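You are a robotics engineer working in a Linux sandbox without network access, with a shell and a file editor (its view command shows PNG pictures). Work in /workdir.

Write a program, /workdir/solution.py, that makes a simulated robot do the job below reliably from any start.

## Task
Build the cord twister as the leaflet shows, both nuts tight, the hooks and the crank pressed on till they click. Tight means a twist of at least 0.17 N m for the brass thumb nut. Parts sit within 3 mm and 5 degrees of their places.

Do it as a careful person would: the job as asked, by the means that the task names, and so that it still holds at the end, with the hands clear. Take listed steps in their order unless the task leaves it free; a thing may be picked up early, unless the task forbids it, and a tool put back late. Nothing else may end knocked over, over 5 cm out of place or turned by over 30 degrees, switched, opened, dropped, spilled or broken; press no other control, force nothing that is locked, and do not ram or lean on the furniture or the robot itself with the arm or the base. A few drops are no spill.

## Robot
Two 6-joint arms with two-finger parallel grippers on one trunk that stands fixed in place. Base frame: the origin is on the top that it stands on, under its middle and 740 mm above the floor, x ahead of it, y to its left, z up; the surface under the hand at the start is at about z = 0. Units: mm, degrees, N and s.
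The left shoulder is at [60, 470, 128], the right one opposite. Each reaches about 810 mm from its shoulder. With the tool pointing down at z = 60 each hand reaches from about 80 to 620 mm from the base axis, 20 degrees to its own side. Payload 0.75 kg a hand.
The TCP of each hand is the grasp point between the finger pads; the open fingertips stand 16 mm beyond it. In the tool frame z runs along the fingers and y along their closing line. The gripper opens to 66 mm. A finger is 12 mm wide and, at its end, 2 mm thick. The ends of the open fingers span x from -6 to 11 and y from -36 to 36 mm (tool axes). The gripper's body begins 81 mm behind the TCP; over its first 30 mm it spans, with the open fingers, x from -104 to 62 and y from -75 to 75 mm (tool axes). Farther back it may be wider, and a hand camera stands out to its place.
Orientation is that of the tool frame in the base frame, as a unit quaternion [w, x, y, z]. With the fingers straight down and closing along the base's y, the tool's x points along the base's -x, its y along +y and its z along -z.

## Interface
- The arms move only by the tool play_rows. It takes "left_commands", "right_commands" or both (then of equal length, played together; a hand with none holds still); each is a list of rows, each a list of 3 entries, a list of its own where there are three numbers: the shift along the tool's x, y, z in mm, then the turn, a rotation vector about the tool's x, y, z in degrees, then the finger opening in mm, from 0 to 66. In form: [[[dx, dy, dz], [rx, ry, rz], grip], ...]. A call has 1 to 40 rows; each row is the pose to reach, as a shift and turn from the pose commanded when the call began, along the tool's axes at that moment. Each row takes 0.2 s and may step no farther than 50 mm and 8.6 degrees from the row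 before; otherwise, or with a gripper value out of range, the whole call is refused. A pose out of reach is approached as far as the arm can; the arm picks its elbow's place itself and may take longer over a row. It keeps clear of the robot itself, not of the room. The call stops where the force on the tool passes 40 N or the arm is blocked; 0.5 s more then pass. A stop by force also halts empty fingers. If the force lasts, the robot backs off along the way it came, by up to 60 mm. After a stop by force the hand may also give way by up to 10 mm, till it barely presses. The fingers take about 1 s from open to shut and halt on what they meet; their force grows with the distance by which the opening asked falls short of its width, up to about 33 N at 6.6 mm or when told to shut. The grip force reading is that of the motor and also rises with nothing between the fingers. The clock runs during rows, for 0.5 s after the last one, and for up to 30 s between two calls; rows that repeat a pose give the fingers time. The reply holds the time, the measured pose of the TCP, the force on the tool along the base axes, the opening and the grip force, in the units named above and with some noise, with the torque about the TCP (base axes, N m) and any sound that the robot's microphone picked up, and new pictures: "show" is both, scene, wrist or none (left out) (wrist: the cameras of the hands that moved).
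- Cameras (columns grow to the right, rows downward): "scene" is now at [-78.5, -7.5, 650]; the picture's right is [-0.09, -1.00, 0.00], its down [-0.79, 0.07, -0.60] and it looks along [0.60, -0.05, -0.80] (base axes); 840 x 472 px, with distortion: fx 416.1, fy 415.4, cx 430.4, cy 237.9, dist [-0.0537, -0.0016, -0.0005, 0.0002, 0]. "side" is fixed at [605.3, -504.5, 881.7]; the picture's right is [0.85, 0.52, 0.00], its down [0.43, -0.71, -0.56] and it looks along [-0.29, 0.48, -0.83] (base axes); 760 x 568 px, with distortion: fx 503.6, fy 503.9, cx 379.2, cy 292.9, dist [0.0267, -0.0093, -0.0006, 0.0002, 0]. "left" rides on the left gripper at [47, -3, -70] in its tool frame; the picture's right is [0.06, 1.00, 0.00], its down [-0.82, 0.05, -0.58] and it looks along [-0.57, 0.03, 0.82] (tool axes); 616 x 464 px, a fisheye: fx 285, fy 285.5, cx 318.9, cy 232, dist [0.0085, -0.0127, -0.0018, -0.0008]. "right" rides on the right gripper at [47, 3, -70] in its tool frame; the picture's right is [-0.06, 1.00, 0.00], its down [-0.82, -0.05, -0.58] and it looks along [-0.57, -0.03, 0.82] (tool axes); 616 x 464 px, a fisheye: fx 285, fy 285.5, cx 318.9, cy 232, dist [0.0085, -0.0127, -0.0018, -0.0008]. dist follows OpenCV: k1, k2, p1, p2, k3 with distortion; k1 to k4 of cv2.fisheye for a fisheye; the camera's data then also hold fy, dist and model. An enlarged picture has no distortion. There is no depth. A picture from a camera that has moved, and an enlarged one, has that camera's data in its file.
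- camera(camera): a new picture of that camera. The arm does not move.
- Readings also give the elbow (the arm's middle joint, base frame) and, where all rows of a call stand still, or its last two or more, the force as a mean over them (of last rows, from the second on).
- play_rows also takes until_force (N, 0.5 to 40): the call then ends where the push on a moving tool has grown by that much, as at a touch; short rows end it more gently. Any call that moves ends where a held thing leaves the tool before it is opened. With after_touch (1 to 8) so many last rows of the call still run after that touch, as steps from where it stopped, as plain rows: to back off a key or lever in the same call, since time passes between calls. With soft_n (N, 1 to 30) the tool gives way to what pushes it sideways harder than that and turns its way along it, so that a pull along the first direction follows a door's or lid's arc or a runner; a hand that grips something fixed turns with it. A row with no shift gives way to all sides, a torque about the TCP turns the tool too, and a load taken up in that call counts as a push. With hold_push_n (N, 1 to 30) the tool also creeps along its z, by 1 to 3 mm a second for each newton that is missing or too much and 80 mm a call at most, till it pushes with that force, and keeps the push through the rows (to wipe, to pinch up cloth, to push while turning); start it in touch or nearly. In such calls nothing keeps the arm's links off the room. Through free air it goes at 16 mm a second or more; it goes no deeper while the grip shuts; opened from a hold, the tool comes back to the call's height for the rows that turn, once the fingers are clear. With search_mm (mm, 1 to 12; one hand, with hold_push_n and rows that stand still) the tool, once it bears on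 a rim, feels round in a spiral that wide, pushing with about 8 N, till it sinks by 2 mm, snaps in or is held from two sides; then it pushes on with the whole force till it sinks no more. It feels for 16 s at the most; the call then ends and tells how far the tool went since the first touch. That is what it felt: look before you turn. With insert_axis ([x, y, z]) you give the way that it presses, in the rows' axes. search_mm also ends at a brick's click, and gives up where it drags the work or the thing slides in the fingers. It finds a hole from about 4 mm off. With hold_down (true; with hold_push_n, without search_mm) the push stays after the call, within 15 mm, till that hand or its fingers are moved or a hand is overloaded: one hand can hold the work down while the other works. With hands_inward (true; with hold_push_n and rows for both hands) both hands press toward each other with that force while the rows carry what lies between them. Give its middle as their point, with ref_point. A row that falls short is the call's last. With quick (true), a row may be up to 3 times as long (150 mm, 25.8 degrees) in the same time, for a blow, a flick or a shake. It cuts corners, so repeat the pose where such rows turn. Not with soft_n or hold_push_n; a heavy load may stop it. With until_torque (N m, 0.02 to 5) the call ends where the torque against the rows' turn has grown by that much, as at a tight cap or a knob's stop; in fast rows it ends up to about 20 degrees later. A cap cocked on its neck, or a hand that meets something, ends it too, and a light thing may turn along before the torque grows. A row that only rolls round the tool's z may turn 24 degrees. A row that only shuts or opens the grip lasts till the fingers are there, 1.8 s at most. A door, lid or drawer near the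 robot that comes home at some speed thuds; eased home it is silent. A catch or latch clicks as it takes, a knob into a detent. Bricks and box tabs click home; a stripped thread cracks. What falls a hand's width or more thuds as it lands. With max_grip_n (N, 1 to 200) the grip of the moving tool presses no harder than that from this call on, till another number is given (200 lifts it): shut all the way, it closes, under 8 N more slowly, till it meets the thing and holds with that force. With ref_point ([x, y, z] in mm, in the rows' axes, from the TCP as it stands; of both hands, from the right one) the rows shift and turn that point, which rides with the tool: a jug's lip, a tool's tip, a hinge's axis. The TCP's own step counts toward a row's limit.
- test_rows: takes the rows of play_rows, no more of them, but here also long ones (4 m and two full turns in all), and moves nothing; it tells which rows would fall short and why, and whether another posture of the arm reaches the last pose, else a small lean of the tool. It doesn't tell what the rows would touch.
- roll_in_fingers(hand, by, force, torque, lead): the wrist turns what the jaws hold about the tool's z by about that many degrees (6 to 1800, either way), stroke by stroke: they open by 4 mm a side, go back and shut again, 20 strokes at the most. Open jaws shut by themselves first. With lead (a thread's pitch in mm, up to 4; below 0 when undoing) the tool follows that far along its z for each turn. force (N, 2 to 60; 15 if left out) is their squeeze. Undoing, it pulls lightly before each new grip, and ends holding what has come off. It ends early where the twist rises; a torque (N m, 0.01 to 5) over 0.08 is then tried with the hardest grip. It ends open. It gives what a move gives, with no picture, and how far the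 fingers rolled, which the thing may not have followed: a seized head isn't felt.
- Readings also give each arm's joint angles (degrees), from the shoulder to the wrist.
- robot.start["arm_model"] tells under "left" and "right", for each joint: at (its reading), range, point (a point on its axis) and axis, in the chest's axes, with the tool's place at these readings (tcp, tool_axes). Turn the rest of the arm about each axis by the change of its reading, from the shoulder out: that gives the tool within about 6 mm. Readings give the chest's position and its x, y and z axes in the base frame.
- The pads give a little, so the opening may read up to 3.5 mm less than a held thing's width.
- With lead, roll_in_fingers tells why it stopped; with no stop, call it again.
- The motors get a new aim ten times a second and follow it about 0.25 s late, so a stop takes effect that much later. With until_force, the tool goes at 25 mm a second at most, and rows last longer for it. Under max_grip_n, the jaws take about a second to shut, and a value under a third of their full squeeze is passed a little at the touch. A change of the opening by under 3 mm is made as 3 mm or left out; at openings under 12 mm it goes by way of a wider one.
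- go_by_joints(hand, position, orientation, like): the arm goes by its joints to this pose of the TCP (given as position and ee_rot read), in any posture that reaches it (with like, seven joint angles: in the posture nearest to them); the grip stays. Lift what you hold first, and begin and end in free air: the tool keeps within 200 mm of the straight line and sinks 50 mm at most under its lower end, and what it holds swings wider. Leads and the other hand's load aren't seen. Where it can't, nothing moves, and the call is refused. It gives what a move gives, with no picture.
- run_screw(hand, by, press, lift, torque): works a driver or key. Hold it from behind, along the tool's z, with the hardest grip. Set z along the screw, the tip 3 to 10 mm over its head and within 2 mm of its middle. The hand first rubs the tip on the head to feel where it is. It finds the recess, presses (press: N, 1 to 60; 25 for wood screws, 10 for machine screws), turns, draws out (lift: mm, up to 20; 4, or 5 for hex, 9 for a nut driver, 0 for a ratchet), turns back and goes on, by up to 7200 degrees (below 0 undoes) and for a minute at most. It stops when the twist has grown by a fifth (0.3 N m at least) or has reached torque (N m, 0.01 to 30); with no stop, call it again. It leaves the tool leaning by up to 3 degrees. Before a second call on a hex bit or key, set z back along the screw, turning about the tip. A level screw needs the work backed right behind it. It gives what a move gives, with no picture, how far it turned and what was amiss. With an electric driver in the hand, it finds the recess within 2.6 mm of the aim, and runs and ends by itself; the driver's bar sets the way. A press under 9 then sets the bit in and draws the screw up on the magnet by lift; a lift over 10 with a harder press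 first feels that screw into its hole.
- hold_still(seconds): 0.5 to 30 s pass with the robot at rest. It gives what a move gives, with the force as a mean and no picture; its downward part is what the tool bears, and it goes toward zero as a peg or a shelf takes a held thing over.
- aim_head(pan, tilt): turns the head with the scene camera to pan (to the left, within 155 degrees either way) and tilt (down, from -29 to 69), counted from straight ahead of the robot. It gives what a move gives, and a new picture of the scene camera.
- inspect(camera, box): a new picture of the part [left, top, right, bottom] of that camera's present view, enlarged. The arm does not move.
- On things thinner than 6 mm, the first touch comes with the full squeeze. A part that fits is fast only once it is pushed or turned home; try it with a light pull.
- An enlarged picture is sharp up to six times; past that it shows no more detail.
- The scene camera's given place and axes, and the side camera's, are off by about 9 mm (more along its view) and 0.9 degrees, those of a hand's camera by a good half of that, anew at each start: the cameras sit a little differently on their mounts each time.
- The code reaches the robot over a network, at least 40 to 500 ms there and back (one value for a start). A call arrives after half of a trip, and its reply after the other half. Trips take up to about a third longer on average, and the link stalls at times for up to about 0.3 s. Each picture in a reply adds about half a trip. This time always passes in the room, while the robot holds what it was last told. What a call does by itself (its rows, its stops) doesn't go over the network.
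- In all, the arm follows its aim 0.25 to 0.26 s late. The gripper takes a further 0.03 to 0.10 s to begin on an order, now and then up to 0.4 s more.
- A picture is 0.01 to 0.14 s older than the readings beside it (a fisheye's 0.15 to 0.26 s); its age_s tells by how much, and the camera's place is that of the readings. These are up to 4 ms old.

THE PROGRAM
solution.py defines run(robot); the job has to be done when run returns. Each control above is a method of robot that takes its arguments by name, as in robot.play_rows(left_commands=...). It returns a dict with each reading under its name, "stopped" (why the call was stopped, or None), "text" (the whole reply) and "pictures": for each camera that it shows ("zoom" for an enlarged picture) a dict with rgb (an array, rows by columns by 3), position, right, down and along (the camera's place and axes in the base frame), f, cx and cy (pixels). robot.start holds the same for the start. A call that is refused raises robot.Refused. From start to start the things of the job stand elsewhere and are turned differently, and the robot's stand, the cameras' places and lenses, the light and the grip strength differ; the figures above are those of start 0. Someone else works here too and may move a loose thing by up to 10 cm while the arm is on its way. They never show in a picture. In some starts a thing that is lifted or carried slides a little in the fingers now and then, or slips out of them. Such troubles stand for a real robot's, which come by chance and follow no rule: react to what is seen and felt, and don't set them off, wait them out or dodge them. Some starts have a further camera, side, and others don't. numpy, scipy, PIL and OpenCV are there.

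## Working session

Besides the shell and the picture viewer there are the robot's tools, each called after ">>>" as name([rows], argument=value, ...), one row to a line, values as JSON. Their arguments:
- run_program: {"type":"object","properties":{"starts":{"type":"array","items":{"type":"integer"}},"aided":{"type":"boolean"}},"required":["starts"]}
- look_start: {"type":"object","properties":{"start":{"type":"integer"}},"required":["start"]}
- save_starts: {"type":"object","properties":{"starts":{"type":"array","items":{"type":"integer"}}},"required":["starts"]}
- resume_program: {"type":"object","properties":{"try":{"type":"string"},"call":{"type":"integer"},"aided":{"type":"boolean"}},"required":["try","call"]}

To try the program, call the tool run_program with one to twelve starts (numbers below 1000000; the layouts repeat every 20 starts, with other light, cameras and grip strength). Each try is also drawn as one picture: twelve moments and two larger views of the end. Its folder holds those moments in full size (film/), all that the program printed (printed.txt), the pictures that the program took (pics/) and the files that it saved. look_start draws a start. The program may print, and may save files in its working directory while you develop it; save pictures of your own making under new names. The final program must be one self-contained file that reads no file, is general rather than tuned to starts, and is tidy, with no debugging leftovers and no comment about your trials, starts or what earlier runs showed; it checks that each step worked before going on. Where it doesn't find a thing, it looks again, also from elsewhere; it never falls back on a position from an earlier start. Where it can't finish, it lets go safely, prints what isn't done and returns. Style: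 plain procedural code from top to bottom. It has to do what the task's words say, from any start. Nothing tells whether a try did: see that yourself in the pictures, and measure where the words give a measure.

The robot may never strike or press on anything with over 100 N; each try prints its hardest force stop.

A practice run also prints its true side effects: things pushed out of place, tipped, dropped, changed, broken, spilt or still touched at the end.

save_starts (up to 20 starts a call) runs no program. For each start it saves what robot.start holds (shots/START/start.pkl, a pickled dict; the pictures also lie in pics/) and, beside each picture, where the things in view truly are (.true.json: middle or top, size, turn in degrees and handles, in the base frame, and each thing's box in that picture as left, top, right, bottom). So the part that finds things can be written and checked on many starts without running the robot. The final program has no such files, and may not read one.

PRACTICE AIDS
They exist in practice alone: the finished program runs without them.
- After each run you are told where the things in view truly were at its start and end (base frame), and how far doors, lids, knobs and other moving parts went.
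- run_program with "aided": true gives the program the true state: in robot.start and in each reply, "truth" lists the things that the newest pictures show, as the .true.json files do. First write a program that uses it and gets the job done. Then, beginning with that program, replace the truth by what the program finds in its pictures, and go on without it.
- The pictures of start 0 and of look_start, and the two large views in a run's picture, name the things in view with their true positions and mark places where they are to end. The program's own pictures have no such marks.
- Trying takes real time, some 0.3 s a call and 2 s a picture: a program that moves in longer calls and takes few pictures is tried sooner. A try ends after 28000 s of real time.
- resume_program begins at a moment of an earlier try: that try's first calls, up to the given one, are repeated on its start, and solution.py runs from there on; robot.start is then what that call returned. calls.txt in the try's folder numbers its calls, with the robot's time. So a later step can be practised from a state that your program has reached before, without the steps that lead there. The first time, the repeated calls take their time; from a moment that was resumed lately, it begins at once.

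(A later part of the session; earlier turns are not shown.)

```bash
cd /workdir && cat src/20_arm.py src/60_fasten.py src/70_build.py; cat dev/trace.py full.sh build.sh
```

```text
# ---------------------------------------------------------------- arms

JOINTS = [0, 1, 3, 4, 5, 6]
JOINT_LOW = np.array([-170, -95, 22, -170, 12, -168.0])
JOINT_HIGH = np.array([170, 67, 165, 170, 120, 168.0])
SHOULDER, ROLL = np.eye(6)[[1, 5]]
DITHER = np.array([0.75, 1.5, -1.2, 0.9, 1.2, 0.9])
WRIST_DITHER = np.array([0, 0, 0, 0.7, 0.9, 0.7])


def make_arm(robot, side):
    """An arm's chain at zero joint angles, its calibration and what it was last told.
    The last joint is counted about the tool's z, so that it screws in on either arm."""
    model = robot.start["arm_model"][side]
    chest, axes = np.array(robot.start["chest position"]), unit(np.array(model["axis"])[JOINTS])
    senses = np.r_[np.ones(5), np.sign(axes[5] @ model["tool_axes"][2])]
    arm = SimpleNamespace(robot=robot, side=side, sign=1 if side == "left" else -1, opening=66.0,
                          points=np.array(model["point"])[JOINTS] + chest, axes=axes * senses[:, None], senses=senses,
                          home=pose(model["tcp"] + chest, orthonormal(model["tool_axes"])),
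                          offsets=np.zeros(6), tips=pose((3.5, 0, 14.5)), white=np.ones(3), load=None, parked=False,
                          clicked=False)
    frames = joint_frames(arm, -np.array(model["at"])[JOINTS] * senses)
    arm.points = np.array([apply(T, p) for T, p in zip(frames, arm.points)])
    arm.axes = np.array([T[:3, :3] @ a for T, a in zip(frames, arm.axes)])
    arm.home = frames[-1] @ arm.home
    take_reading(arm, robot.start)
    arm.aim = arm.q.copy()
    arm.mount = arm.given_mount = inv(forward(arm, arm.q)) @ given_camera_pose(robot.start["pictures"][side])
    return arm


def joint_frames(arm, q):
    frames, T = [], np.eye(4)
    for point, axis, angle in zip(arm.points, arm.axes, q):
        R = rot(axis * angle)
        T = T @ pose(point - R @ point, R)
        frames.append(T)
    return frames


def forward(arm, q):
    return joint_frames(arm, q)[-1] @ arm.home


def inverse(arm, T):
    """Joint angles for a tool pose, elbow up and wrist unflipped; stretched if it is too far."""
    shoulder, elbow, wrist = arm.points[[1, 2, 4]]
    goal = apply(T @ inv(arm.home), wrist) - shoulder
    a, b = norm(elbow - shoulder), norm(wrist - elbow)
    q = np.zeros(6)
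    q[0] = angle_about(arm.axes[0], np.cross(arm.axes[1], EZ), goal)
    bend = np.degrees(np.arccos(np.clip((goal @ goal - a * a - b * b) / (2 * a * b), -1, 1)))
    q[2] = bend - angle_about(arm.axes[2], elbow - shoulder, wrist - elbow)
    frames = joint_frames(arm, q)
    q[1] = angle_about(frames[0][:3, :3] @ arm.axes[1], apply(frames[2], wrist) - shoulder, goal)
    basis = orthonormal([arm.axes[3], arm.axes[4], np.cross(arm.axes[3], arm.axes[4])])
    turn = joint_frames(arm, q)[2][:3, :3].T @ T[:3, :3] @ arm.home[:3, :3].T
    q[3:] = Rotation.from_matrix(basis.T @ turn @ basis).as_euler("XYX", degrees=True)
    q[5] *= np.sign(arm.axes[3] @ arm.axes[5])
    return q


def take_reading(arm, reply):
    """Joint angles that best agree with both the joint readings and the tool's read pose."""
    w, x, y, z = reply[arm.side + "_ee_rot"]
    read = pose(reply[arm.side + "_position"], Rotation.from_quat([x, y, z, w]).as_matrix())
    q = np.array(reply[arm.side + "_joint angles"])[JOINTS] * arm.senses
    back = inv(forward(arm, q))
    jacobian = np.array([untwist(back @ forward(arm, q + 0.01 * step)) / 0.01 for step in np.eye(6)]).T
    weight = np.repeat([1 / 0.08, 1 / 0.05], 3)
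    arm.q = q + np.linalg.lstsq(np.vstack([jacobian * weight[:, None], np.eye(6) / 0.035]),
                                np.r_[untwist(back @ read) * weight, np.zeros(6)], rcond=None)[0]
    arm.width = reply[arm.side + "_grip_width"]
    arm.clicked |= "snap" in reply["text"]
    arm.reply = reply


def hand_pose(arm, q=None):
    """True pose of the hand: the tool's axes, with the origin midway between the fingertips."""
    return forward(arm, (arm.q if q is None else q) + arm.offsets) @ arm.tips


def joints_for(arm, H):
    return inverse(arm, H @ inv(arm.tips)) - arm.offsets


def joint_margin(arm, H):
    """Degrees that the joints have to spare at this hand pose; below zero it is out of reach."""
    q = joints_for(arm, H)
    return min((q - JOINT_LOW).min(), (JOINT_HIGH - q).min())


def send(arm, steps, aim, **options):
    """One call of rows that ends at a joint aim. False if it was refused or stopped, or fell short."""
    rows = [[step[:3].tolist(), step[3:].tolist(), float(arm.opening)] for step in steps]
    try:
        take_reading(arm, arm.robot.play_rows(**{arm.side + "_commands": rows}, **options))
    except arm.robot.Refused:
        return False
    stopped = arm.reply["stopped"] or "out of reach" in arm.reply["text"] or np.abs(aim - arm.q).max() > 8
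    arm.aim = arm.q.copy() if stopped or "hold_push_n" in options else np.array(aim)
    return not stopped


def play(arm, aims, **options):
    """Send the arm through these joint aims, a row each. False if it was stopped on the way."""
    while len(aims):
        back = inv(forward(arm, arm.aim))
        count = min(40, len(aims))
        while count > 1 and np.abs(np.array(aims[:count]) - arm.aim).sum(1).max() > 170:
            count -= 1
        if not send(arm, [untwist(back @ forward(arm, q)) for q in aims[:count]], aims[count - 1], **options):
            return False
        aims = aims[count:]
    return True


def eased(count):
    """Fractions of a way that start and end gently."""
    speeds = np.minimum(np.minimum(np.arange(count) + 1, np.arange(count)[::-1] + 1), 3)
    return np.cumsum(speeds) / speeds.sum()


def reach_for(arm, q, point):
    """These joint angles with the first three changed so that the fingertips are at a point."""
    q = np.array(q)
    for _ in range(3):
        frames = joint_frames(arm, q + arm.offsets)
        tips = (frames[-1] @ arm.home @ arm.tips)[:3, 3]
        slopes = np.radians([np.cross(T[:3, :3] @ axis, tips - apply(T, on_axis))
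                             for T, axis, on_axis in zip(frames[:3], arm.axes, arm.points)]).T
        bend = max(np.linalg.solve(slopes, point - tips)[2], min(0, JOINT_LOW[2] - q[2]))
        q[:3] += np.r_[np.linalg.lstsq(slopes[:, :2], point - tips - bend * slopes[:, 2], rcond=None)[0], bend]
    return q


def line(arm, q0, q1, step=40.0):
    """Joint aims from q0 to q1: the wrist turns evenly and the fingertips keep to a straight line where they can."""
    p0, p1 = hand_pose(arm, q0)[:3, 3], hand_pose(arm, q1)[:3, 3]
    count = int(max(norm(p1 - p0) / step, np.abs(q1 - q0).max() / 6)) + 1
    while True:
        shares = eased(count + 2 * (count > 1))
        aims = [q0 + s * (q1 - q0) for s in shares]
        if count < 100:
            aims = [reach_for(arm, q, p0 + s * (p1 - p0)) for q, s in zip(aims, shares)]
        tools = [forward(arm, q) for q in [q0] + aims]
        steps = np.array([untwist(inv(A) @ B) for A, B in zip(tools, tools[1:])])
        if norm(steps[:, :3], axis=1).max() < 45 and norm(steps[:, 3:], axis=1).max() < 7.5:
            return aims
        count += 1 + count // 8


def at_height(arm, q, height):
    """These joint angles with the shoulder alone turned so that the hand is at a height."""
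    q = np.array(q)
    for _ in range(3):
        here = hand_pose(arm, q)[2, 3]
        q += SHOULDER * (height - here) / (hand_pose(arm, q + SHOULDER)[2, 3] - here)
    return q


def raised(arm, q, height):
    """Joint angles for the hand lifted to a height: straight up where the arm can, else by its shoulder."""
    H = hand_pose(arm, q)
    if H[2, 3] >= height:
        return q
    H = shifted(H, EZ * (height - H[2, 3]))
    straight = joint_margin(arm, H) > 0 and np.abs(joints_for(arm, H) - q)[3:].max() < 40
    return joints_for(arm, H) if straight else at_height(arm, q, height)


# ---------------------------------------------------------------- screwing down and pressing home

THREAD_PITCH = 1.0
SCREWING_HEIGHT = 45.0
ON_AXIS = np.array([-3.0, 0, -5])
TIGHT = 0.27  # N m as read: the 0.17 that is asked for, the wrist's own friction and a margin


def from_the_top(job, point, yaws, opening):
    """The arm and the hand pose, as upright as the reach allows, that best bring the fingertips to a point."""
    columns, options = obstacles(job), []
    for arm in job.arms:
        sideways = unit(np.cross(point - arm.points[1], EZ))
        for yaw in yaws:
            for lean in (0, 4, 8, 12, 16, 22):
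                H = pose(point, rot(sideways * lean) @ downward(yaw))
                cost = pose_cost(job, arm, H, opening, columns) + lean / 2 - joints_for(arm, H)[2] / 100
                options.append((cost, arm, H))
    cost, arm, H = min(options, key=lambda option: option[0])
    return (arm, H) if np.isfinite(cost) else (None, None)


def stroke_span(job, arm, q):
    """The widest span of the last joint in which the fingers stay level and the hand stays clear."""
    columns, spans = obstacles(job), [[]]
    for angle in range(-155, 156, 10):
        turned = np.r_[q[:5], angle]
        if abs(hand_pose(arm, turned)[2, 1]) < 0.15 and clearance(job, arm, turned, NUT.opening, columns) > 0:
            spans[-1].append(angle)
        else:
            spans.append([])
    span = max(spans, key=len) or [q[5]]
    return span[0], span[-1]


def centre_on(arm, point):
    """Bring the last joint's axis over a nut's middle, the fingertips low on its knurl but clear of the plate.
    False if the hand has to come anew."""
    def miss(q):
        H = hand_pose(arm, q)
        return np.r_[(apply(H, ON_AXIS) - point)[:2], H[2, 3] - SCREWING_HEIGHT]

    def off_height():
        return not SCREWING_HEIGHT - 3.5 < hand_pose(arm)[2, 3] < max(SCREWING_HEIGHT + 2.5, point[2])

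    for _ in range(4):
        if norm(miss(arm.q)[:2]) < 4 and (off_height() or norm(miss(arm.q)[:2]) > 0.7):
            steps = np.eye(6)[[1, 3, 4] if off_height() else [3, 4]]
            slopes = np.array([miss(arm.q + step) - miss(arm.q) for step in steps]).T[:len(steps)]
            trim = np.linalg.solve(slopes, -miss(arm.q)[:len(steps)]) @ steps
            wobble(arm, arm.aim + 0.75 * trim, WRIST_DITHER - 0.7 * SHOULDER * off_height(), 8)
    return norm(miss(arm.q)[:2]) < 1.5 and not off_height()


def wrench(arm):
    """Turn a gripped nut on in small steps. True once it bears the twist, or the pads slip at nearly that."""
    twists = [0.0]
    for _ in range(14):
        if not roll(arm, 2, 2) or abs(arm.width - NUT.width) > 2:
            break
        rest(arm)
        twists.append(arm.reply[arm.side + "_ft_torque"][2])
        if twists[-1] > TIGHT or min(twists[-3:]) > 0.85 * TIGHT:
            return True
    return False


def screw(arm, T, low, high):
    """Turn a nut stroke by stroke till two grips in a row find it tight. Gives its pose, and whether they did."""
    tight = False
    for _ in range(40):
        roll(arm, low - arm.aim[5], 22)
        view = closer(look(arm), NUT, apply(T, NUT.middle))
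        fit = best_fit(view, NUT, [T], pose(NUT.middle), (2.5, 2.5, 1.5, 1, 1, 6))
        if fit.support < 0.5:
            break
        T = flat_pose(*fit.pose[:3, 3], heading(fit.pose[:, 0]))
        if not centre_on(arm, apply(fit.pose, NUT.grip)):
            break
        close_fingers(arm)
        if abs(arm.width - NUT.width) > 2:
            break
        start, before = arm.q[5], tight
        tight = (before or not roll(arm, high - 15 - arm.aim[5], 7.5, until_torque=0.15)) and wrench(arm)
        T = T @ flat_pose(0, 0, THREAD_PITCH * (start - arm.q[5]) / 360, start - arm.q[5])
        set_opening(arm, NUT.opening, 2)
        if tight and before:
            return T, True
    return T, False


def tighten(job, T, post):
    """Screw a nut down till it is tight on the plate."""
    for _ in range(20):
        arm, H = from_the_top(job, np.r_[T[:2, 3], SCREWING_HEIGHT], range(0, 360, 15), NUT.opening)
        if arm is None:
            return False
        q = joints_for(arm, H)
        low, high = stroke_span(job, arm, q)
        G = pose(H[:3, 3] - ON_AXIS[2] * EZ, hand_pose(arm, np.r_[q[:5], low])[:3, :3]) @ pose(-ON_AXIS)
        seen, tight = reach_round(job, arm, NUT, T, G, NUT.opening), False
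        if seen is not None:
            T, tight = screw(arm, seen, low, high)
            let_go(arm)
        T = recheck(job, arm, NUT, T)
        if T is None or not on_pin(job, NUT, T, post):
            return False
        if tight and T[2, 3] < PLATE_TOP + 2.5:
            return True
    return False


def press_home(job, kind, T, pin):
    """Push on the top face of a hook or of the crank's hub, a fingertip on each side of its middle, till it clicks."""
    for _ in range(4):
        if any(arm.clicked for arm in job.arms):
            return True
        arm, H = from_the_top(job, apply(T, 24 * EZ), heading(T[:, 0]) + np.array([90, 270]), 18)
        if arm is None:
            return False
        if reach_round(job, arm, kind, T, H, 18) is not None:
            set_opening(arm, 5, 5)
            for force in (10, 16, 22, 27, 30):
                if not arm.clicked:
                    press(arm, force)
            lift(arm, 3)
            let_go(arm)
        T = recheck(job, arm, kind, T)
        if T is None or not on_pin(job, kind, T, pin):
            return False
    return any(arm.clicked for arm in job.arms)


# ---------------------------------------------------------------- building

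def seats_for(kind, pin):
    """The poses that a part may take on its pin, in the bed's frame; a gear's teeth fall between its neighbours'."""
    if kind.seat == WASHER_TOP:
        turns = np.arange(0, 360, kind.period) + (15 if kind is WHITE_GEAR else 0)
    else:
        turns = [0] if kind is PLATE else range(0, 360, 15)
    return [flat_pose(*pin, kind.seat, turn) for turn in turns]


def bring(job, kind, pin, hint):
    """Get a part onto its pin, whatever happens to it on the way. Gives its pose there, or None."""
    seats, arm = seats_for(kind, pin), job.arms[kind.seat > WASHER_TOP]
    T, tried = None, []
    for _ in range(10):
        if T is None:
            T = find(job, kind, arm, hint)
        if T is None or on_pin(job, kind, T, pin):
            return T
        targets = [job.bed @ seat for seat in seats]
        plan = plan_way(job, kind, T, targets, tried)
        if not np.isfinite(plan.cost):
            return None
        arm, hint = plan.arm, T[:3, 3]
        tried.append(plan.grasp)
        if not pick(job, arm, plan.kind, T, plan.grasp):
            T = None
            continue
        if plan.targets is not targets:
            lay_down(job, arm, plan.targets)
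        elif not put_on(job, arm, seats) and holding(arm):
            lay_down(job, arm, [T])
        T, placed = carried(arm), holding(arm)
        hint = T[:3, 3]
        let_go(arm)
        T = recheck(job, arm, kind, T) if placed else None


def install(job, kind, pin):
    """One part, from finding it to its last turn or click."""
    hint = None
    for _ in range(3):
        for arm in job.arms:
            arm.clicked = False
        T = bring(job, kind, pin, hint)
        if T is None:
            return False
        hint = T[:3, 3]
        if tighten(job, T, pin) if kind is NUT else kind.seat != CLICKED or press_home(job, kind, T, pin):
            turn = heading((inv(job.bed) @ T)[:, 0]) if kind is CRANK else 0
            job.built.append((kind, flat_pose(*pin, PLATE_TOP if kind is NUT else kind.seat, turn)))
            return True
    return False


LEAFLET = [(kind, pin) for kind, pins in ((WHITE_GEAR, WHITE_PINS), (ORANGE_GEAR, HOOK_PINS), (BLACK_GEAR, [CRANK_PIN]),
                                          (PLATE, [(0, 0)]), (NUT, POSTS), (HOOK, HOOK_PINS), (CRANK, [CRANK_PIN]))
           for pin in pins]

# ---- tracing
import time as _time
_R=[None]; _depth=[0]
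def say(*a):
    with open("trace.txt","a") as f: print("[%d %.0f]"%(_R[0].n,_time.time()-_T0)+" "*_depth[0],*a,file=f)
_T0=_time.time()
def fmt(T): return "None" if T is None else "%s t%.0f h%.0f"%(T[:3,3],angle_between(T[:3,2],EZ),heading(T[:,0]) if T[2,2]>.7 else heading(T[:,2]))
C0={"white gear":((0,0,6),"white"),"orange gear":((0,0,17),"orange"),"black gear":((0,0,17),"black gear"),"thumb nut":((0,0,7),"nut"),"hook":((0,0,19.3),"red hook"),"crank":((14,0,20),"crank"),"cover plate":((4,0,3),"plate")}
def terr(kind,T):
    r=_R[0]
    if T is None or not r.truth: return ""
    c=apply(T,C0[kind.name][0]); ts=[t for t in r.truth if C0[kind.name][1] in t["name"]]
    if not ts: return "true: unseen"
    t=min(ts,key=lambda t:norm(np.array(t["centre"])-c))
    return "| err %s true t%s y%s"%(c-np.array(t["centre"]),t["tilt"],t["yaw"])
def traced(name,show):
    f=globals()[name]
    def g(*a,**k):
        _depth[0]+=1
        try: r=f(*a,**k)
        finally: _depth[0]-=1
        s=show(r,*a,**k)
        if s is not None: say(name,s)
        return r
    globals()[name]=g
_last={}; _seen={}
_bf=best_fit
def best_fit(*a,**k):
    _last["fit"]=_bf(*a,**k); _last.setdefault("fits",[]).append(_last["fit"]); return _last["fit"]
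_tk=track
def track(*a,**k):
    _last["track"]=_tk(*a,**k); return _last["track"]
def sc(f): return "s%.2f n%d"%(f.support,f.count)
_fp=fit_part
def fit_part(job,v,kind,*g):
    _last["fits"]=[]; r=_fp(job,v,kind,*g); f=max(_last["fits"],key=lambda f:f.score)
    say("fit_part %s %s %s %s"%(kind.name,sc(f),fmt(f.pose),terr(kind,f.pose))); return r
traced("find",lambda r,job,kind,*a:"%s %s"%(kind.name,fmt(r)))
def pl(r): return "none" if r is None or not np.isfinite(r.cost) else "%s%.1f %s yaw%.0f pitch%.0f q%s"%("HOLD%g "%r.kind.width if r.kind.grip!=KINDS[r.kind.name].grip else "",r.cost,r.arm.side,heading(r.grasp[:,1])+90,-np.degrees(np.arcsin(r.grasp[2,0])),joints_for(r.arm,r.grasp).round())
traced("plan_way",lambda r,job,kind,T,targets,tried:pl(r)+(" RELAY to "+fmt(r.targets[0]) if r.targets is not targets else ""))
traced("free_spots",lambda r,*a:[s[:2].tolist() for s in r])
traced("reach_round",lambda r,job,arm,kind,T,G,o:"%s moved %s grip-in-hand %s F%s"%(sc(_last["track"]),None if r is None else apply(r,kind.grip)-apply(T,kind.grip),None if r is None else apply(inv(hand_pose(arm))@r,kind.grip),np.array(arm.reply[arm.side+"_ft_force"])))
traced("pick",lambda r,job,arm,*a:"%s w%.1f"%(r,arm.width))
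_sl=sight_load
def sight_load(arm,view):
    b=arm.load.held; _sl(arm,view); k=arm.load.kind
    say("load",sc(_last["fit"]),apply(arm.load.held,k.grip),"turn",rotvec(arm.load.held[:3,:3]@b[:3,:3].T),fmt(carried(arm)),terr(k,carried(arm)))
_fb=follow_bed
def follow_bed(job,view,blockers=()):
    b=job.bed; r=_fb(job,view,blockers); f=_last["track"]
    d=untwist(inv(b)@f.pose)
    if f.support<.85 or f.count<100 or norm(d[:2])>1.2: say("bed",sc(f),d)
    return r
traced("press",lambda r,arm,force,*a,**k:"%s %s F%s %s"%(force,fmt(carried(arm)) if arm.load else hand_pose(arm)[:3,3],np.array(arm.reply[arm.side+"_ft_force"]),txt(arm)))
traced("lower",lambda r,arm,h,*a:"%s off %.1f"%(r,hand_pose(arm)[2,3]-h) if arm.load or not r else None)
_pl=play
def play(arm,aims,**o):
    r=_pl(arm,aims,**o)
    if len(aims) and not o and np.abs(arm.aim-aims[-1]).max()>.01: say("   >> cut short",arm.side,arm.q.round(),(arm.q-aims[-1]).round(1))
    return r
_lk=look
def look(arm):
    v=_lk(arm)
    if np.abs(arm.q-arm.aim).max()>1.8: say("   >> lag",arm.side,arm.q.round(),(arm.q-arm.aim).round(1))
    return v
def tnut(p):
    ts=[t for t in _R[0].truth or [] if "nut" in t["name"]]
    return ts and (lambda t:(t["centre"],t["yaw"],t["tilt"]))(min(ts,key=lambda t:norm(np.array(t["centre"][:2])-p[:2])))
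traced("roll",lambda r,arm,a,step,**o:"%s q6 %.0f z%.1f w%.1f tq %s"%(r,arm.q[5],hand_pose(arm)[2,3],arm.width,arm.reply[arm.side+"_ft_torque"][2]) if o else None)
traced("tighten",lambda r,job,T,post:"==== %s %s"%(r,tnut(T[:3,3])))
traced("press_home",lambda r,job,kind,*a:"==== %s"%r)
traced("from_the_top",lambda r,*a:r[0] and "%s lean %.0f %s"%(r[0].side,angle_between(r[1][:3,2],-EZ),joints_for(*r).round()))
traced("centre_on",lambda r,arm,p:"%s %s nut z%.1f in-hand %s z%.1f"%(r,sc(_last["fit"]),p[2]-9,apply(inv(hand_pose(arm)),p)-ON_AXIS,hand_pose(arm)[2,3]))
_rs=rest
def rest(arm):
    _rs(arm); _last.setdefault("tq",[]).append(arm.reply[arm.side+"_ft_torque"][2])
_wr=wrench
def wrench(arm):
    _last["tq"]=[]; r=_wr(arm); say("wrench",r,_last["tq"],"w",arm.width,tnut(hand_pose(arm)[:3,3])); return r
traced("stroke_span",lambda r,*a:r)
traced("put_on",lambda r,*a:r)
traced("seek_bed",lambda r,*a:r)
traced("bring",lambda r,job,kind,pin,hint:"==== %s %s"%(kind.name,None if r is None else fmt(inv(job.bed)@r)))
class Logger(Logger):
    def __init__(s,robot): super().__init__(robot); _R[0]=s
    def __getattr__(s,name):
        f=getattr(s._r,name)
        def call(**k):
            r=f(**k); s.n+=1
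            if r.get("truth"):
                s.truth=r["truth"]
                for t in s.truth:
                    if t["name"].endswith(("bed","board","leaflet")):
                        key=(t["name"],t["centre"][1]>0 and "board" in t["name"]); now=np.r_[t["centre"][:2],t["yaw"]*2]; was=_seen.setdefault(key,now)
                        if norm(now-was)>2.5: say("!! MOVED",t["name"],now-was); _seen[key]=now
            odd=[l for l in r["text"].split("\n") if l and not l.startswith(("left_","right_","chest","head","time_s","left joints","right joints","stops so far")) and "so far" not in l] if name not in("camera","inspect") else []
            if odd: say("   >>",name," / ".join(odd)[:260])
            return r
        return call
    def save(s): pass
def new_job(robot):
    return SimpleNamespace(arms=[make_arm(robot,s) for s in ("left","right")],sightings=[],beds=[],bed=None,built=[],depth=470.0)
KINDS={k.name:k for k in (WHITE_GEAR,ORANGE_GEAR,BLACK_GEAR,PLATE,NUT,HOOK,CRANK)}
_ls=load_state
def load_state(robot,path):
    job=_ls(robot,path)
    for a in job.arms:
        if not hasattr(a,"senses"):
            a.senses=np.r_[np.ones(5),np.sign(a.axes[5]@a.home[:3,2])]; a.axes=a.axes*a.senses[:,None]
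            a.q=a.q*a.senses; a.aim=a.aim*a.senses; a.offsets=a.offsets*a.senses
            for s in job.sightings:
                if s.arm is a: s.q=s.q*a.senses
    job.built=[(KINDS[k.name],T) for k,T in job.built]; job.litter=np.zeros((0,3)); return job
#!/bin/bash
cd /workdir; ./build.sh src/90_main.py dev/real.py dev/log.py dev/trace.py dev/t16.py; python3 -c "import solution"
#!/bin/bash
# build.sh [extra files]: library plus extra files -> solution.py
cd /workdir; cat src/[0-8]*.py > lib.py; cat lib.py "$@" > solution.py
```

```bash
cd /workdir; cat > dev/probe.py <<'EOF'
def run(robot):
    print(robot.start["text"][:900])
    for c in ("left","scene"):
        r=robot.camera(camera=c)
        for t in r.get("truth") or []:
            if "bed" in t["name"] or "red hook" in t["name"]: print(c,t["name"],t["centre"],t["yaw"],t.get("tilt"))
    robot.inspect(camera="left",box=[230,110,400,280])
EOF
cp dev/probe.py solution.py
```

```text
(no output)
```

>>> resume_program(try="040_start1378", call=814, aided=true)

```text
start 1378: the program ran to its end; ended at 1687 s after 3 calls; force stops 0; side effects: none; picture: runs/041_start1378/film.png
truly, at the start (base frame, mm): cord twister bed middle [262.0, 29.0, 26.0], turned 11.0 degrees; plain white gear middle [332.0, 192.0, 12.0], turned -23.0 degrees; plain white gear middle [381.0, 343.0, 12.0], turned -82.0 degrees; orange hook gear middle [400.0, 415.0, 22.0], turned 67.0 degrees; orange hook gear middle [272.0, 163.0, 23.0], turned -116.0 degrees; orange hook gear middle [267.0, 238.0, 23.0], turned 74.0 degrees; large black gear middle [305.0, 358.0, 23.0], turned -87.0 degrees; cover plate middle [314.0, -398.0, 17.0], turned -1.0 degrees; brass thumb nut middle [267.0, -181.0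, 7.0], turned 176.0 degrees; brass thumb nut middle [255.0, -264.0, 13.0], turned 52.0 degrees; red hook middle [337.0, -302.0, 14.0], turned 56.0 degrees; red hook middle [313.0, -226.0, 14.0], turned -39.0 degrees; red hook middle [465.0, -354.0, 8.0], turned 176.0 degrees; black crank middle [181.0, -250.0, 16.0], turned 178.0 degrees; parts board middle [309.0, 283.0, 7.0], turned -87.0 degrees; leaflet middle [570.0, -20.0, 133.0], turned -90.0 degrees
truly, at the end (base frame, mm): cord twister bed middle [261.0, 34.0, 26.0], turned 11.0 degrees; plain white gear middle [276.0, 37.0, 24.0], turned -4.0 degrees; plain white gear middle [216.0, 25.0, 24.0], turned -93.0 degrees; orange hook gear middle [197.0, 48.0, 35.0], turned 102.0 degrees; orange hook gear middle [207.0, -4.0, 35.0], turned -168.0 degrees; orange hook gear middle [246.0, 31.0, 35.0], turned 101.0 degrees; large black gear middle [313.0, 44.0, 35.0], turned -126.0 degrees; cover plate middle [264.0, 35.0, 34.0], turned 11.0 degrees; brass thumb nut middle [157.0, 13.0, 44.0], turned 168.0 degrees; brass thumb nut middle [373.0, 56.0, 44.0], turned -26.0 degrees; red hook middle [337.0, -303.0, 14.0], turned 56.0 degrees; red hook middle [313.0, -227.0, 14.0], turned -39.0 degrees; red hook middle [197.0, 47.0, 61.0], turned -175.0 degrees; black crank middle [181.0, -251.0, 16.0], turned 178.0 degrees; parts board middle [315.0, -328.0, 10.0], turned -91.0 degrees; parts board middle [308.0, 283.0, 7.0], turned -87.0 degrees
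time_s: 1686.3
left_position: [184.2, 27.3, 54.8]
left_ee_rot: [-0.156, 0.847, 0.358, 0.359]
left_ft_force: [0.0, 1.0, 3.1]
left_mean force: [-0.26, 0.16, 3.95]
left_ft_torque: [0.21, -0.08, 0.11]
left_grip_width: 25.7
left_grasp_force: 0.0
left_joint angles: [87.4, 47.8, 0.0, 60.2, -32.7, 105.2, -46.0]
left_elbow: [72.1, 208.0, 285.9]
right_position: [285.7, -458.9, 205.5]
right_ee_rot: [-0.024, 0.005, 1.0, -0.018]
right_ft_force: [3.1, 0.2, -2.0]
right_mean force: [2.84, 0.68, -2.26]
right_ft_torque: [0.05, -0.1, 0.02]
right_grip_width: 23.3
right_grasp_force: 0.0
right_joint angles: [4.4, -23.2, 0.0, 117.5, -1.9, 88.6, 5.0]
right_elbow: [-3.1, -475.0, 427.2]
left joints allow a turn about the tool's z of: [30.0, -220.0]
chest position: [0.1, -0.0, 127.8]
chest axes: [[1.0, 0.0, 0.0], [0.0, 1.0, 0.0], [0.0, 0.0, 1.0]]
left cord twister bed [261.0, 34.0, 26.0] 11.0 0
left red hook [337.0, -303.0, 14.0] 56.0 90
left red hook [313.0, -227.0, 14.0] -39.0 90
left red hook [197.0, 47.0, 61.0] -175.0 0
scene cord twister bed [261.0, 34.0, 26.0] 11.0 0
scene red hook [337.0, -303.0, 14.0] 56.0 90
scene red hook [313.0, -227.0, 14.0] -39.0 90
scene red hook [197.0, 47.0, 61.0] -175.0 0
```

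>>> resume_program(try="040_start1378", call=815, aided=true)

```text
start 1378: the program ran to its end; ended at 1689 s after 3 calls; force stops 0; side effects: none; picture: runs/042_start1378/film.png
truly, at the start (base frame, mm): cord twister bed middle [262.0, 29.0, 26.0], turned 11.0 degrees; plain white gear middle [332.0, 192.0, 12.0], turned -23.0 degrees; plain white gear middle [381.0, 343.0, 12.0], turned -82.0 degrees; orange hook gear middle [400.0, 415.0, 22.0], turned 67.0 degrees; orange hook gear middle [272.0, 163.0, 23.0], turned -116.0 degrees; orange hook gear middle [267.0, 238.0, 23.0], turned 74.0 degrees; large black gear middle [305.0, 358.0, 23.0], turned -87.0 degrees; cover plate middle [314.0, -398.0, 17.0], turned -1.0 degrees; brass thumb nut middle [267.0, -181.0, 7.0], turned 176.0 degrees; brass thumb nut middle [255.0, -264.0, 13.0], turned 52.0 degrees; red hook middle [337.0, -302.0, 14.0], turned 56.0 degrees; red hook middle [313.0, -226.0, 14.0], turned -39.0 degrees; red hook middle [465.0, -354.0, 8.0], turned 176.0 degrees; black crank middle [181.0, -250.0, 16.0], turned 178.0 degrees; parts board middle [309.0, 283.0, 7.0], turned -87.0 degrees; leaflet middle [570.0, -20.0, 133.0], turned -90.0 degrees
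truly, at the end (base frame, mm): cord twister bed middle [261.0, 34.0, 26.0], turned 11.0 degrees; plain white gear middle [276.0, 37.0, 24.0], turned -4.0 degrees; orange hook gear middle [197.0, 48.0, 35.0], turned 102.0 degrees; orange hook gear middle [246.0, 31.0, 35.0], turned 101.0 degrees; large black gear middle [313.0, 44.0, 35.0], turned -126.0 degrees; cover plate middle [264.0, 35.0, 34.0], turned 11.0 degrees; brass thumb nut middle [157.0, 13.0, 44.0], turned 168.0 degrees; brass thumb nut middle [373.0, 56.0, 44.0], turned -26.0 degrees; red hook middle [337.0, -303.0, 14.0], turned 56.0 degrees; red hook middle [313.0, -227.0, 14.0], turned -39.0 degrees; red hook middle [197.0, 47.0, 61.0], turned -175.0 degrees; black crank middle [181.0, -251.0, 16.0], turned 178.0 degrees; parts board middle [315.0, -328.0, 10.0], turned -91.0 degrees; parts board middle [308.0, 283.0, 7.0], turned -87.0 degrees; leaflet middle [570.0, -20.0, 133.0], turned -90.0 degrees
time_s: 1688.0
left_position: [183.9, 31.1, 64.0]
left_ee_rot: [-0.169, 0.845, 0.354, 0.363]
left_ft_force: [0.5, -0.4, -5.6]
left_ft_torque: [-0.23, 0.15, -0.1]
left_grip_width: 25.7
left_grasp_force: 0.2
left_joint angles: [87.4, 47.4, 0.0, 59.7, -33.0, 107.4, -47.4]
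left_elbow: [72.1, 209.0, 287.0]
right_position: [285.8, -459.0, 205.2]
right_ee_rot: [-0.024, 0.005, 1.0, -0.018]
right_ft_force: [2.5, 0.9, -2.8]
right_ft_torque: [0.09, -0.11, 0.03]
right_grip_width: 23.3
right_grasp_force: 0.0
right_joint angles: [4.4, -23.2, 0.0, 117.5, -1.9, 88.6, 5.0]
right_elbow: [-2.9, -475.1, 426.8]
left joints allow a turn about the tool's z of: [120.0, -220.0]
chest position: [0.1, -0.0, 127.8]
chest axes: [[1.0, 0.0, 0.0], [0.0, 1.0, 0.0], [0.0, 0.0, 1.0]]
left cord twister bed [261.0, 34.0, 26.0] 11.0 0
left red hook [337.0, -303.0, 14.0] 56.0 90
left red hook [313.0, -227.0, 14.0] -39.0 90
left red hook [197.0, 47.0, 61.0] -175.0 0
scene cord twister bed [261.0, 34.0, 26.0] 11.0 0
scene red hook [337.0, -303.0, 14.0] 56.0 90
scene red hook [313.0, -227.0, 14.0] -39.0 90
scene red hook [197.0, 47.0, 61.0] -175.0 0
```

>>> resume_program(try="040_start1378", call=816, aided=true)

```text
start 1378: the program ran to its end; ended at 1694 s after 3 calls; force stops 0; side effects: none; picture: runs/043_start1378/film.png
truly, at the start (base frame, mm): cord twister bed middle [262.0, 29.0, 26.0], turned 11.0 degrees; plain white gear middle [332.0, 192.0, 12.0], turned -23.0 degrees; plain white gear middle [381.0, 343.0, 12.0], turned -82.0 degrees; orange hook gear middle [400.0, 415.0, 22.0], turned 67.0 degrees; orange hook gear middle [272.0, 163.0, 23.0], turned -116.0 degrees; orange hook gear middle [267.0, 238.0, 23.0], turned 74.0 degrees; large black gear middle [305.0, 358.0, 23.0], turned -87.0 degrees; cover plate middle [314.0, -398.0, 17.0], turned -1.0 degrees; brass thumb nut middle [267.0, -181.0, 7.0], turned 176.0 degrees; brass thumb nut middle [255.0, -264.0, 13.0], turned 52.0 degrees; red hook middle [337.0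, -302.0, 14.0], turned 56.0 degrees; red hook middle [313.0, -226.0, 14.0], turned -39.0 degrees; red hook middle [465.0, -354.0, 8.0], turned 176.0 degrees; black crank middle [181.0, -250.0, 16.0], turned 178.0 degrees; parts board middle [309.0, 283.0, 7.0], turned -87.0 degrees; leaflet middle [570.0, -20.0, 133.0], turned -90.0 degrees
truly, at the end (base frame, mm): cord twister bed middle [313.0, 10.0, 26.0], turned 18.0 degrees; plain white gear middle [328.0, 15.0, 24.0], turned 3.0 degrees; orange hook gear middle [247.0, 17.0, 35.0], turned 107.0 degrees; orange hook gear middle [264.0, -33.0, 35.0], turned -162.0 degrees; orange hook gear middle [299.0, 6.0, 35.0], turned 107.0 degrees; large black gear middle [364.0, 27.0, 35.0], turned -120.0 degrees; cover plate middle [316.0, 12.0, 34.0], turned 18.0 degrees; brass thumb nut middle [212.0, -22.0, 44.0], turned 174.0 degrees; brass thumb nut middle [422.0, 45.0, 44.0], turned -19.0 degrees; red hook middle [337.0, -303.0, 14.0], turned 56.0 degrees; red hook middle [313.0, -227.0, 14.0], turned -39.0 degrees; red hook middle [247.0, 17.0, 61.0], turned 171.0 degrees; black crank middle [181.0, -251.0, 16.0], turned 178.0 degrees; parts board middle [315.0, -328.0, 10.0], turned -91.0 degrees; leaflet middle [570.0, -20.0, 133.0], turned -90.0 degrees; parts board middle [308.0, 283.0, 7.0], turned -87.0 degrees
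time_s: 1693.0
left_position: [317.4, 18.5, 109.6]
left_ee_rot: [0.072, 0.543, 0.837, -0.019]
left_ft_force: [8.0, -13.8, 1.0]
left_ft_torque: [0.33, 0.08, 0.02]
left_grip_width: 25.7
left_grasp_force: 0.2
left_joint angles: [61.1, 28.7, 0.0, 72.0, -2.1, 71.1, -4.4]
left_elbow: [155.1, 298.0, 363.0]
right_position: [285.8, -459.0, 205.2]
right_ee_rot: [-0.024, 0.005, 1.0, -0.018]
right_ft_force: [2.4, 0.9, -2.8]
right_ft_torque: [0.09, -0.11, 0.03]
right_grip_width: 23.3
right_grasp_force: 0.0
right_joint angles: [4.4, -23.2, 0.0, 117.5, -1.9, 88.6, 5.0]
right_elbow: [-2.9, -475.1, 426.8]
left joints allow a turn about the tool's z of: [170.0, -180.0]
chest position: [0.1, -0.0, 127.8]
chest axes: [[1.0, 0.0, 0.0], [0.0, 1.0, 0.0], [0.0, 0.0, 1.0]]
left cord twister bed [313.0, 10.0, 26.0] 18.0 0
left red hook [337.0, -303.0, 14.0] 56.0 90
left red hook [313.0, -227.0, 14.0] -39.0 90
left red hook [247.0, 17.0, 61.0] 171.0 0
scene cord twister bed [313.0, 10.0, 26.0] 18.0 0
scene red hook [337.0, -303.0, 14.0] 56.0 90
scene red hook [313.0, -227.0, 14.0] -39.0 90
scene red hook [247.0, 17.0, 61.0] 171.0 0
```

```bash
cd /workdir && cp final_039.py solution.py; cat src/45_find.py; grep -n "STUD_TOP\|TRAVEL_HEIGHT\|CLICKED =\|CLICKED,\|lift(" src/*.py
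```

```text
# ---------------------------------------------------------------- finding parts

SURVEY = [(330, 300), (140, 150), (430, 400), (330, 30), (470, 170), (250, 430)]
STANDS = [(18, 0, 110), (60, 470, 125), (60, -470, 125)]
LOOSE_SPREAD = (3, 3, 3, 12, 12, 12)
PLATE_SPREAD = (4, 4, 4, 3, 3, 3)


def best_fit(view, kind, guesses, pivot, spread, blockers=()):
    """The best fit of a part from several guesses and from nudges of the best; spread is about a frame on the part."""
    def fit(T, reaches):
        return track(view, kind.shape, T, spread_about(T, T @ pivot, spread), reaches, blockers)

    nudges = [pivot @ twist(way * step) @ inv(pivot)
              for step in np.diag(spread) if step.max() > 2 for way in (1.2, -1.2)]
    best = max((fit(T, (7, 5, 3, 2, 1.5, 1)) for T in guesses), key=lambda f: f.score)
    for _ in range(3):
        rival = max((fit(best.pose @ nudge, (4, 3, 2, 1.5, 1, 1)) for nudge in nudges), key=lambda f: f.score)
        if rival.score < best.score + 1:
            break
        best = rival
    return best


def closer(view, kind, point):
    return view if kind is PLATE else zoom(view, point, kind.size)


def litter(view, kind, T):
    """Points round a part at which the view shows other things: pegs, rims and its neighbours."""
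    middle = apply(T, kind.middle)
    grid = level_grid(middle - 45, middle + 45, middle[2] - 2, 0.5)
    colours, sharpness = from_above(view, "any", grid)
    own = covered(view, [apply(T, piece) for piece in hull(kind)], grid) | (sharpness == 0)
    free = (cv2.dilate(own, np.ones((7, 7))) == 0)[..., None] * np.ones(3)
    fine, coarse = (cv2.GaussianBlur(np.log(colours + 0.2) * free, (0, 0), blur)
                    / (cv2.GaussianBlur(free, (0, 0), blur) + 1e-6) for blur in (1, 2.5))
    return grid[norm((fine - coarse) * free, axis=2) > 0.07]


def laid_level(view, kind, fit):
    """One view hardly tells the slope of a part on its side; it lies level unless that fits much worse."""
    frame = pose(apply(fit.pose, kind.middle), rot(EZ * heading(fit.pose[:, 2])))
    if angle_between(fit.pose[:3, 2], frame[:3, 0]) > 15:
        return fit.pose
    T = anchored(kind.middle, frame[:3, 3], turn_onto(fit.pose[:3, 2], frame[:3, 0]) @ fit.pose[:3, :3])
    rival = track(view, kind.shape, T, spread_about(T, frame, (3, 3, 3, 6, 0.2, 6)), (7, 5, 3, 2, 1.5, 1))
    return rival.pose if rival.score > 0.72 * fit.score else fit.pose


def fit_part(job, view, kind, *groups):
    """The pose of a part that lies free, from groups of guesses along one line of sight; None if it isn't there.
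    Where it may lie in any way, the best fit is also tried end for end."""
    view, fits = closer(view, kind, apply(groups[0][0], kind.middle)), []
    pivot, spread = pose(kind.middle), PLATE_SPREAD if kind is PLATE else LOOSE_SPREAD
    pieces = [apply(job.bed @ T, piece) for other, T in job.built for piece in hull(other)]
    for guesses in groups:
        blockers = [piece for piece in pieces if piece[:, 2].max() > apply(guesses[0], kind.middle)[2] + 3]
        fits.append(best_fit(view, kind, guesses, pivot, spread, blockers))
        if (kind is NUT or kind is HOOK) and len(guesses) == len(kind.rests):
            flipped = [fits[-1].pose @ pivot @ pose(R=rot(180 * axis)) @ inv(pivot) for axis in (EX, EY)]
            fits.append(best_fit(view, kind, flipped, pivot, spread, blockers))
    fit = max(fits, key=lambda f: f.score)
    if fit.support < 0.55 or fit.score < 32:
        return None
    job.depth = max(job.depth, apply(fit.pose, kind.middle)[0] + 15)
    job.litter = litter(view, kind, fit.pose)
    return laid_level(view, kind, fit)


def off_table(grid):
    stands = [norm(grid[..., :2] - [x, y], axis=2) < radius for x, y, radius in STANDS]
    return np.any(stands, 0) | (np.abs(grid[..., 1]) > 560)


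def suspects(job, view, kind, centre, reach, least):
    """Guesses at the loose parts of a kind that a view shows round a centre, the likeliest first."""
    low, high = np.array(centre[:2]) - reach, np.array(centre[:2]) + reach
    if kind is PLATE:
        T, score = match_flat(view, kind.shape, level_grid(low - 100, high + 100, 20, 3))
        return [shifted(T, 14 * EZ)] if score > least + 0.1 else []
    grid = level_grid(low, high, 13, 1.25)
    built = [apply(job.bed @ T, piece) for other, T in job.built if other.paint == kind.paint for piece in hull(other)]
    score = likeness(view, kind, grid) * (from_above(view, kind.paint, grid)[1] > 0.35)
    score[off_table(grid) | (covered(view, built, grid) > 0)] = 0
    guesses = []
    while score.max() > least and len(guesses) < 4:
        point = grid[np.unravel_index(score.argmax(), score.shape)]
        guesses.append(pose(point - kind.middle))
        score[norm(grid - point, axis=2) < kind.spot + 12] = 0
    return guesses


def on_bed(job, point):
    return np.all(np.abs(apply(inv(job.bed), point)[:2]) < SLAB.max(0)[:2] + 8)


def close_view(job, arm, kind, point, turn=0):
    return look_at(job, arm, point, 260 if kind is PLATE else 150, heading(arm.points[1] - point) + turn, 5)


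def examine(job, arm, kind, guess, turn):
    """Look closely at a suspect and try every way in which the part may lie there."""
    point = apply(guess, kind.middle)
    view = close_view(job, arm, kind, point, turn)
    guesses = view and suspects(job, view, kind, point, 65, 0.2)
    if not guesses:
        return None
    guess = min(guesses[:2], key=lambda T: norm(apply(T, kind.middle) - point))
    eye, point = camera_pose(view)[:3, 3], apply(guess, kind.middle)
    heights = [point[2], 28, 40, 52] if on_bed(job, point) else [point[2]]
    places = [eye + (point - eye) * (eye[2] - z) / (eye[2] - point[2]) for z in heights]
    T = fit_part(job, view, kind, *([anchored(kind.middle, p, guess[:3, :3] @ R) for R in kind.rests] for p in places))
    return recheck(job, arm, kind, T) if T is not None and on_bed(job, T[:3, 3]) else T


def recheck(job, arm, kind, T):
    """The pose of a part that should be near T, or None. On the bed, it has gone along wherever that has."""
    local, riding = inv(job.bed) @ T, on_bed(job, T[:3, 3])
    for turn in (0, 60, -60):
        view = close_view(job, arm, kind, apply(T, kind.middle), turn)
        if view and riding:
            if follow_bed(job, view, [apply(T, piece) for piece in hull(kind)]) is None:
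                view = seek_bed(job, arm) and close_view(job, arm, kind, apply(job.bed @ local, kind.middle), turn)
        found = fit_part(job, view, kind, [job.bed @ local, T] if riding else [T]) if view else None
        if found is not None:
            return found


def find(job, kind, first_arm, hint=None):
    """The pose of a loose part: round the hint if there is one, then all over the table, ever less choosily."""
    arms = sorted(job.arms, key=lambda arm: arm is not first_arm)
    places = [(arm, (x, y * arm.sign, 12)) for arm in arms for x, y in SURVEY]
    if hint is not None:
        places.insert(0, (job.arms[int(hint[1] < 0)], (*hint[:2], 12)))
    for least, turn in ((0.4, 0), (0.2, 60), (0.2, -60)):
        tried = []
        for arm, target in places:
            view = look_at(job, arm, target, 330, 180 + turn / 2)
            guesses = suspects(job, view, kind, target, 260, least) if view else []
            for guess in sorted(guesses, key=lambda T: hint is not None and norm(T[:2, 3] - hint[:2])):
                if all(norm(guess[:2, 3] - point) > 15 for point in tried):
                    tried.append(guess[:2, 3])
                    T = examine(job, arm, kind, guess, turn)
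                    if T is not None:
                        return T
src/15_shapes.py:48:WASHER_TOP, PIN_TOP, POST_TOP, PLATE_TOP, CLICKED, THREAD_START, STUD_TOP = 18.0, 29.0, 31.5, 37.5, 40.5, 43.5, 52.0
src/15_shapes.py:53:       ([cylinder(3.5, 18, PIN_TOP, *p) for p in PINS] + [cylinder(4, POST_TOP, STUD_TOP, *p) for p in POSTS], None)]
src/15_shapes.py:55:               + [(*p, 8, POST_TOP) for p in POSTS] + [(*p, 3, STUD_TOP) for p in POSTS])
src/15_shapes.py:103:    grip=(-3, 0, 3), depth=5, lines=[EY, -EY], width=35.2, opening=54, entry=STUD_TOP, seat=POST_TOP)
src/15_shapes.py:112:    grip=(0, 0, 9), depth=5, lines=[], width=22.7, opening=38, entry=STUD_TOP, seat=THREAD_START)
src/15_shapes.py:119:    grip=(0, 0, 12), depth=2.5, lines=[], width=14.5, opening=30, entry=STUD_TOP, seat=CLICKED)
src/15_shapes.py:127:    grip=(30, 0, 32), depth=2.5, lines=[], width=13.6, opening=28, entry=STUD_TOP, seat=CLICKED)
src/25_moves.py:22:def lift(arm, by):
src/27_room.py:7:TRAVEL_HEIGHT = 135.0
src/27_room.py:44:    if room < 0 or elbow_room(arm, q) < 140 and elbow_room(arm, raised(arm, q, TRAVEL_HEIGHT)) < 0:
src/27_room.py:55:    height = max(STUD_TOP, columns[1:, 3].max(initial=0)) + hang + 28 + extra
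src/50_handle.py:129:    lift(arm, HOVER)
src/50_handle.py:157:    if not (holding(arm) and lift(arm, HOVER) and holding(arm)):
src/50_handle.py:236:        if not lift(arm, HOVER):
src/60_fasten.py:128:            lift(arm, 3)
```

```bash
cd /workdir
python3 - <<'EOF'
import glob,re,numpy as np
for f in sorted(glob.glob('runs/03[68]_*/trace.txt')):
    out=[];free=[];lean='';wr=[]
    for l in open(f):
        m=re.search(r'from_the_top (\w+) lean (\d+)',l)
        if m: lean=m.group(1)[0]+m.group(2)
        m=re.search(r'roll True .* tq (\S+)',l)
        if m: free.append(float(m.group(1)))
        m=re.search(r'wrench (\w+) (\[.*?\])',l)
        if m: wr.append((m.group(1)[0],eval(m.group(2))))
        if 'tighten ====' in l:
            out.append('%s free %.3f±%.3f last %s'%(lean,np.mean(free),np.std(free),' | '.join(' '.join('%.0f'%(100*x) for x in w[1][-5:]) for w in wr[-2:]))); free=[];wr=[]
    print(f.split('/')[1],' ;; '.join(out))
EOF
grep -l -i "crack" runs/*/trace.txt; cat dev/t16.py dev/real.py ev.sh
```

```text
036_start60 l0 free 0.050±0.027 last 21 19 25 27 25 | 25 31 ;; r0 free 0.031±0.018 last 6 24 25 29 | 25 32
036_start61 l0 free 0.084±0.024 last 18 21 25 27 33 | 14 20 22 26 30 ;; r0 free 0.056±0.027 last 4 24 25 28 | 20 19 31
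036_start62 l0 free 0.060±0.043 last 13 20 23 32 | 18 28 ;; r0 free 0.049±0.029 last 12 26 33 | 14 13 27 26 29
036_start63 l0 free 0.011±0.032 last 11 30 | 7 10 24 26 31 ;; r0 free 0.040±0.020 last 13 32 | 24 27 31
036_start64 l0 free 0.031±0.014 last 9 24 24 33 | 6 11 17 27 32 ;; l0 free 0.007±0.028 last 21 34 | 15 16 11 19 28
036_start65 r0 free 0.044±0.027 last 13 31 | 2 5 22 25 31 ;; l0 free 0.047±0.017 last 10 25 25 28 | 27 27 29
036_start66 l0 free 0.029±0.024 last 13 30 | 25 32 ;; l0 free 0.019±0.025 last 10 33 | 7 20 25 26 31
036_start67 r0 free 0.064±0.034 last 19 20 25 27 28 | 0 13 14 26 33 ;; r0 free 0.049±0.025 last 11 31 | 31
036_start68 l0 free 0.059±0.021 last 13 20 21 27 28 | 4 2 14 17 32 ;; r0 free 0.050±0.023 last 14 27 26 29 | 27 33
036_start69 r0 free 0.002±0.026 last 20 22 25 23 30 | 19 25 26 31 ;; l0 free 0.030±0.022 last 15 24 22 23 29 | 19 26 30
038_start70 l0 free -0.007±0.047 last 17 25 19 38 | 26 34 ;; r0 free 0.030±0.025 last 14 26 25 23 | 6 14 23 27 30
038_start71 l0 free 0.031±0.026 last 12 29 | 11 11 18 23 35 ;; l0 free 0.046±0.044 last 4 21 24 32 | 23 36
038_start72 l0 free 0.037±0.021 last 14 13 17 20 29 | 4 22 26 27 36 ;; l0 free 0.026±0.021 last 7 24 23 31 | 23 25 26
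038_start73 r0 free 0.023±0.029 last 8 28 | 7 18 25 27 38 ;; l0 free 0.047±0.020 last 18 32 | 7 12 20 22 33
038_start74 l0 free 0.040±0.033 last 16 22 23 20 30 | 27 30 ;; l0 free 0.046±0.022 last 15 31 | 26 28
038_start75 r0 free 0.040±0.012 last 13 20 22 28 | 21 27 29 ;; l0 free 0.053±0.035 last 13 28 | 12 18 24 25 35
038_start76 l0 free 0.067±0.030 last 15 25 23 27 | 12 13 12 27 32 ;; l0 free 0.034±0.027 last 19 32 | 18 19 25 30
038_start77 r0 free 0.077±0.035 last 21 22 25 34 | 6 11 11 20 33 ;; r0 free 0.046±0.017 last 9 23 28 | 26 31
038_start78 l0 free 0.037±0.023 last 18 17 23 25 25 | 7 12 19 21 28 ;; l0 free 0.033±0.025 last 10 29 | 26 31
038_start79 r0 free 0.047±0.020 last 21 18 27 21 29 | 9 20 20 20 29 ;; l0 free 0.041±0.011 last 17 25 29 | 19 20 24 20 34
_cal=calibrate
def calibrate(job):
    ok=_cal(job); say("cal",ok,len(job.sightings),len(job.beds),ok and untwist(job.bed)[[0,1,5]]); save_state(job,"s0.pkl"); return ok
_ins=install
def install(job,kind,pin):
    ok=_ins(job,kind,pin)
    if ok: save_state(job,"s%d.pkl"%len(job.built))
    return ok
main=run
#!/bin/bash
for f in runs/$1_*/trace.txt; do echo == $f; grep -E "MOVED (parts|leaf)|pick False|put_on False|held thing left|passed its limit|==== False|cut short|seek_bed|find .* None|wrench False|thud|crack|search" $f | cut -c1-170; done
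```

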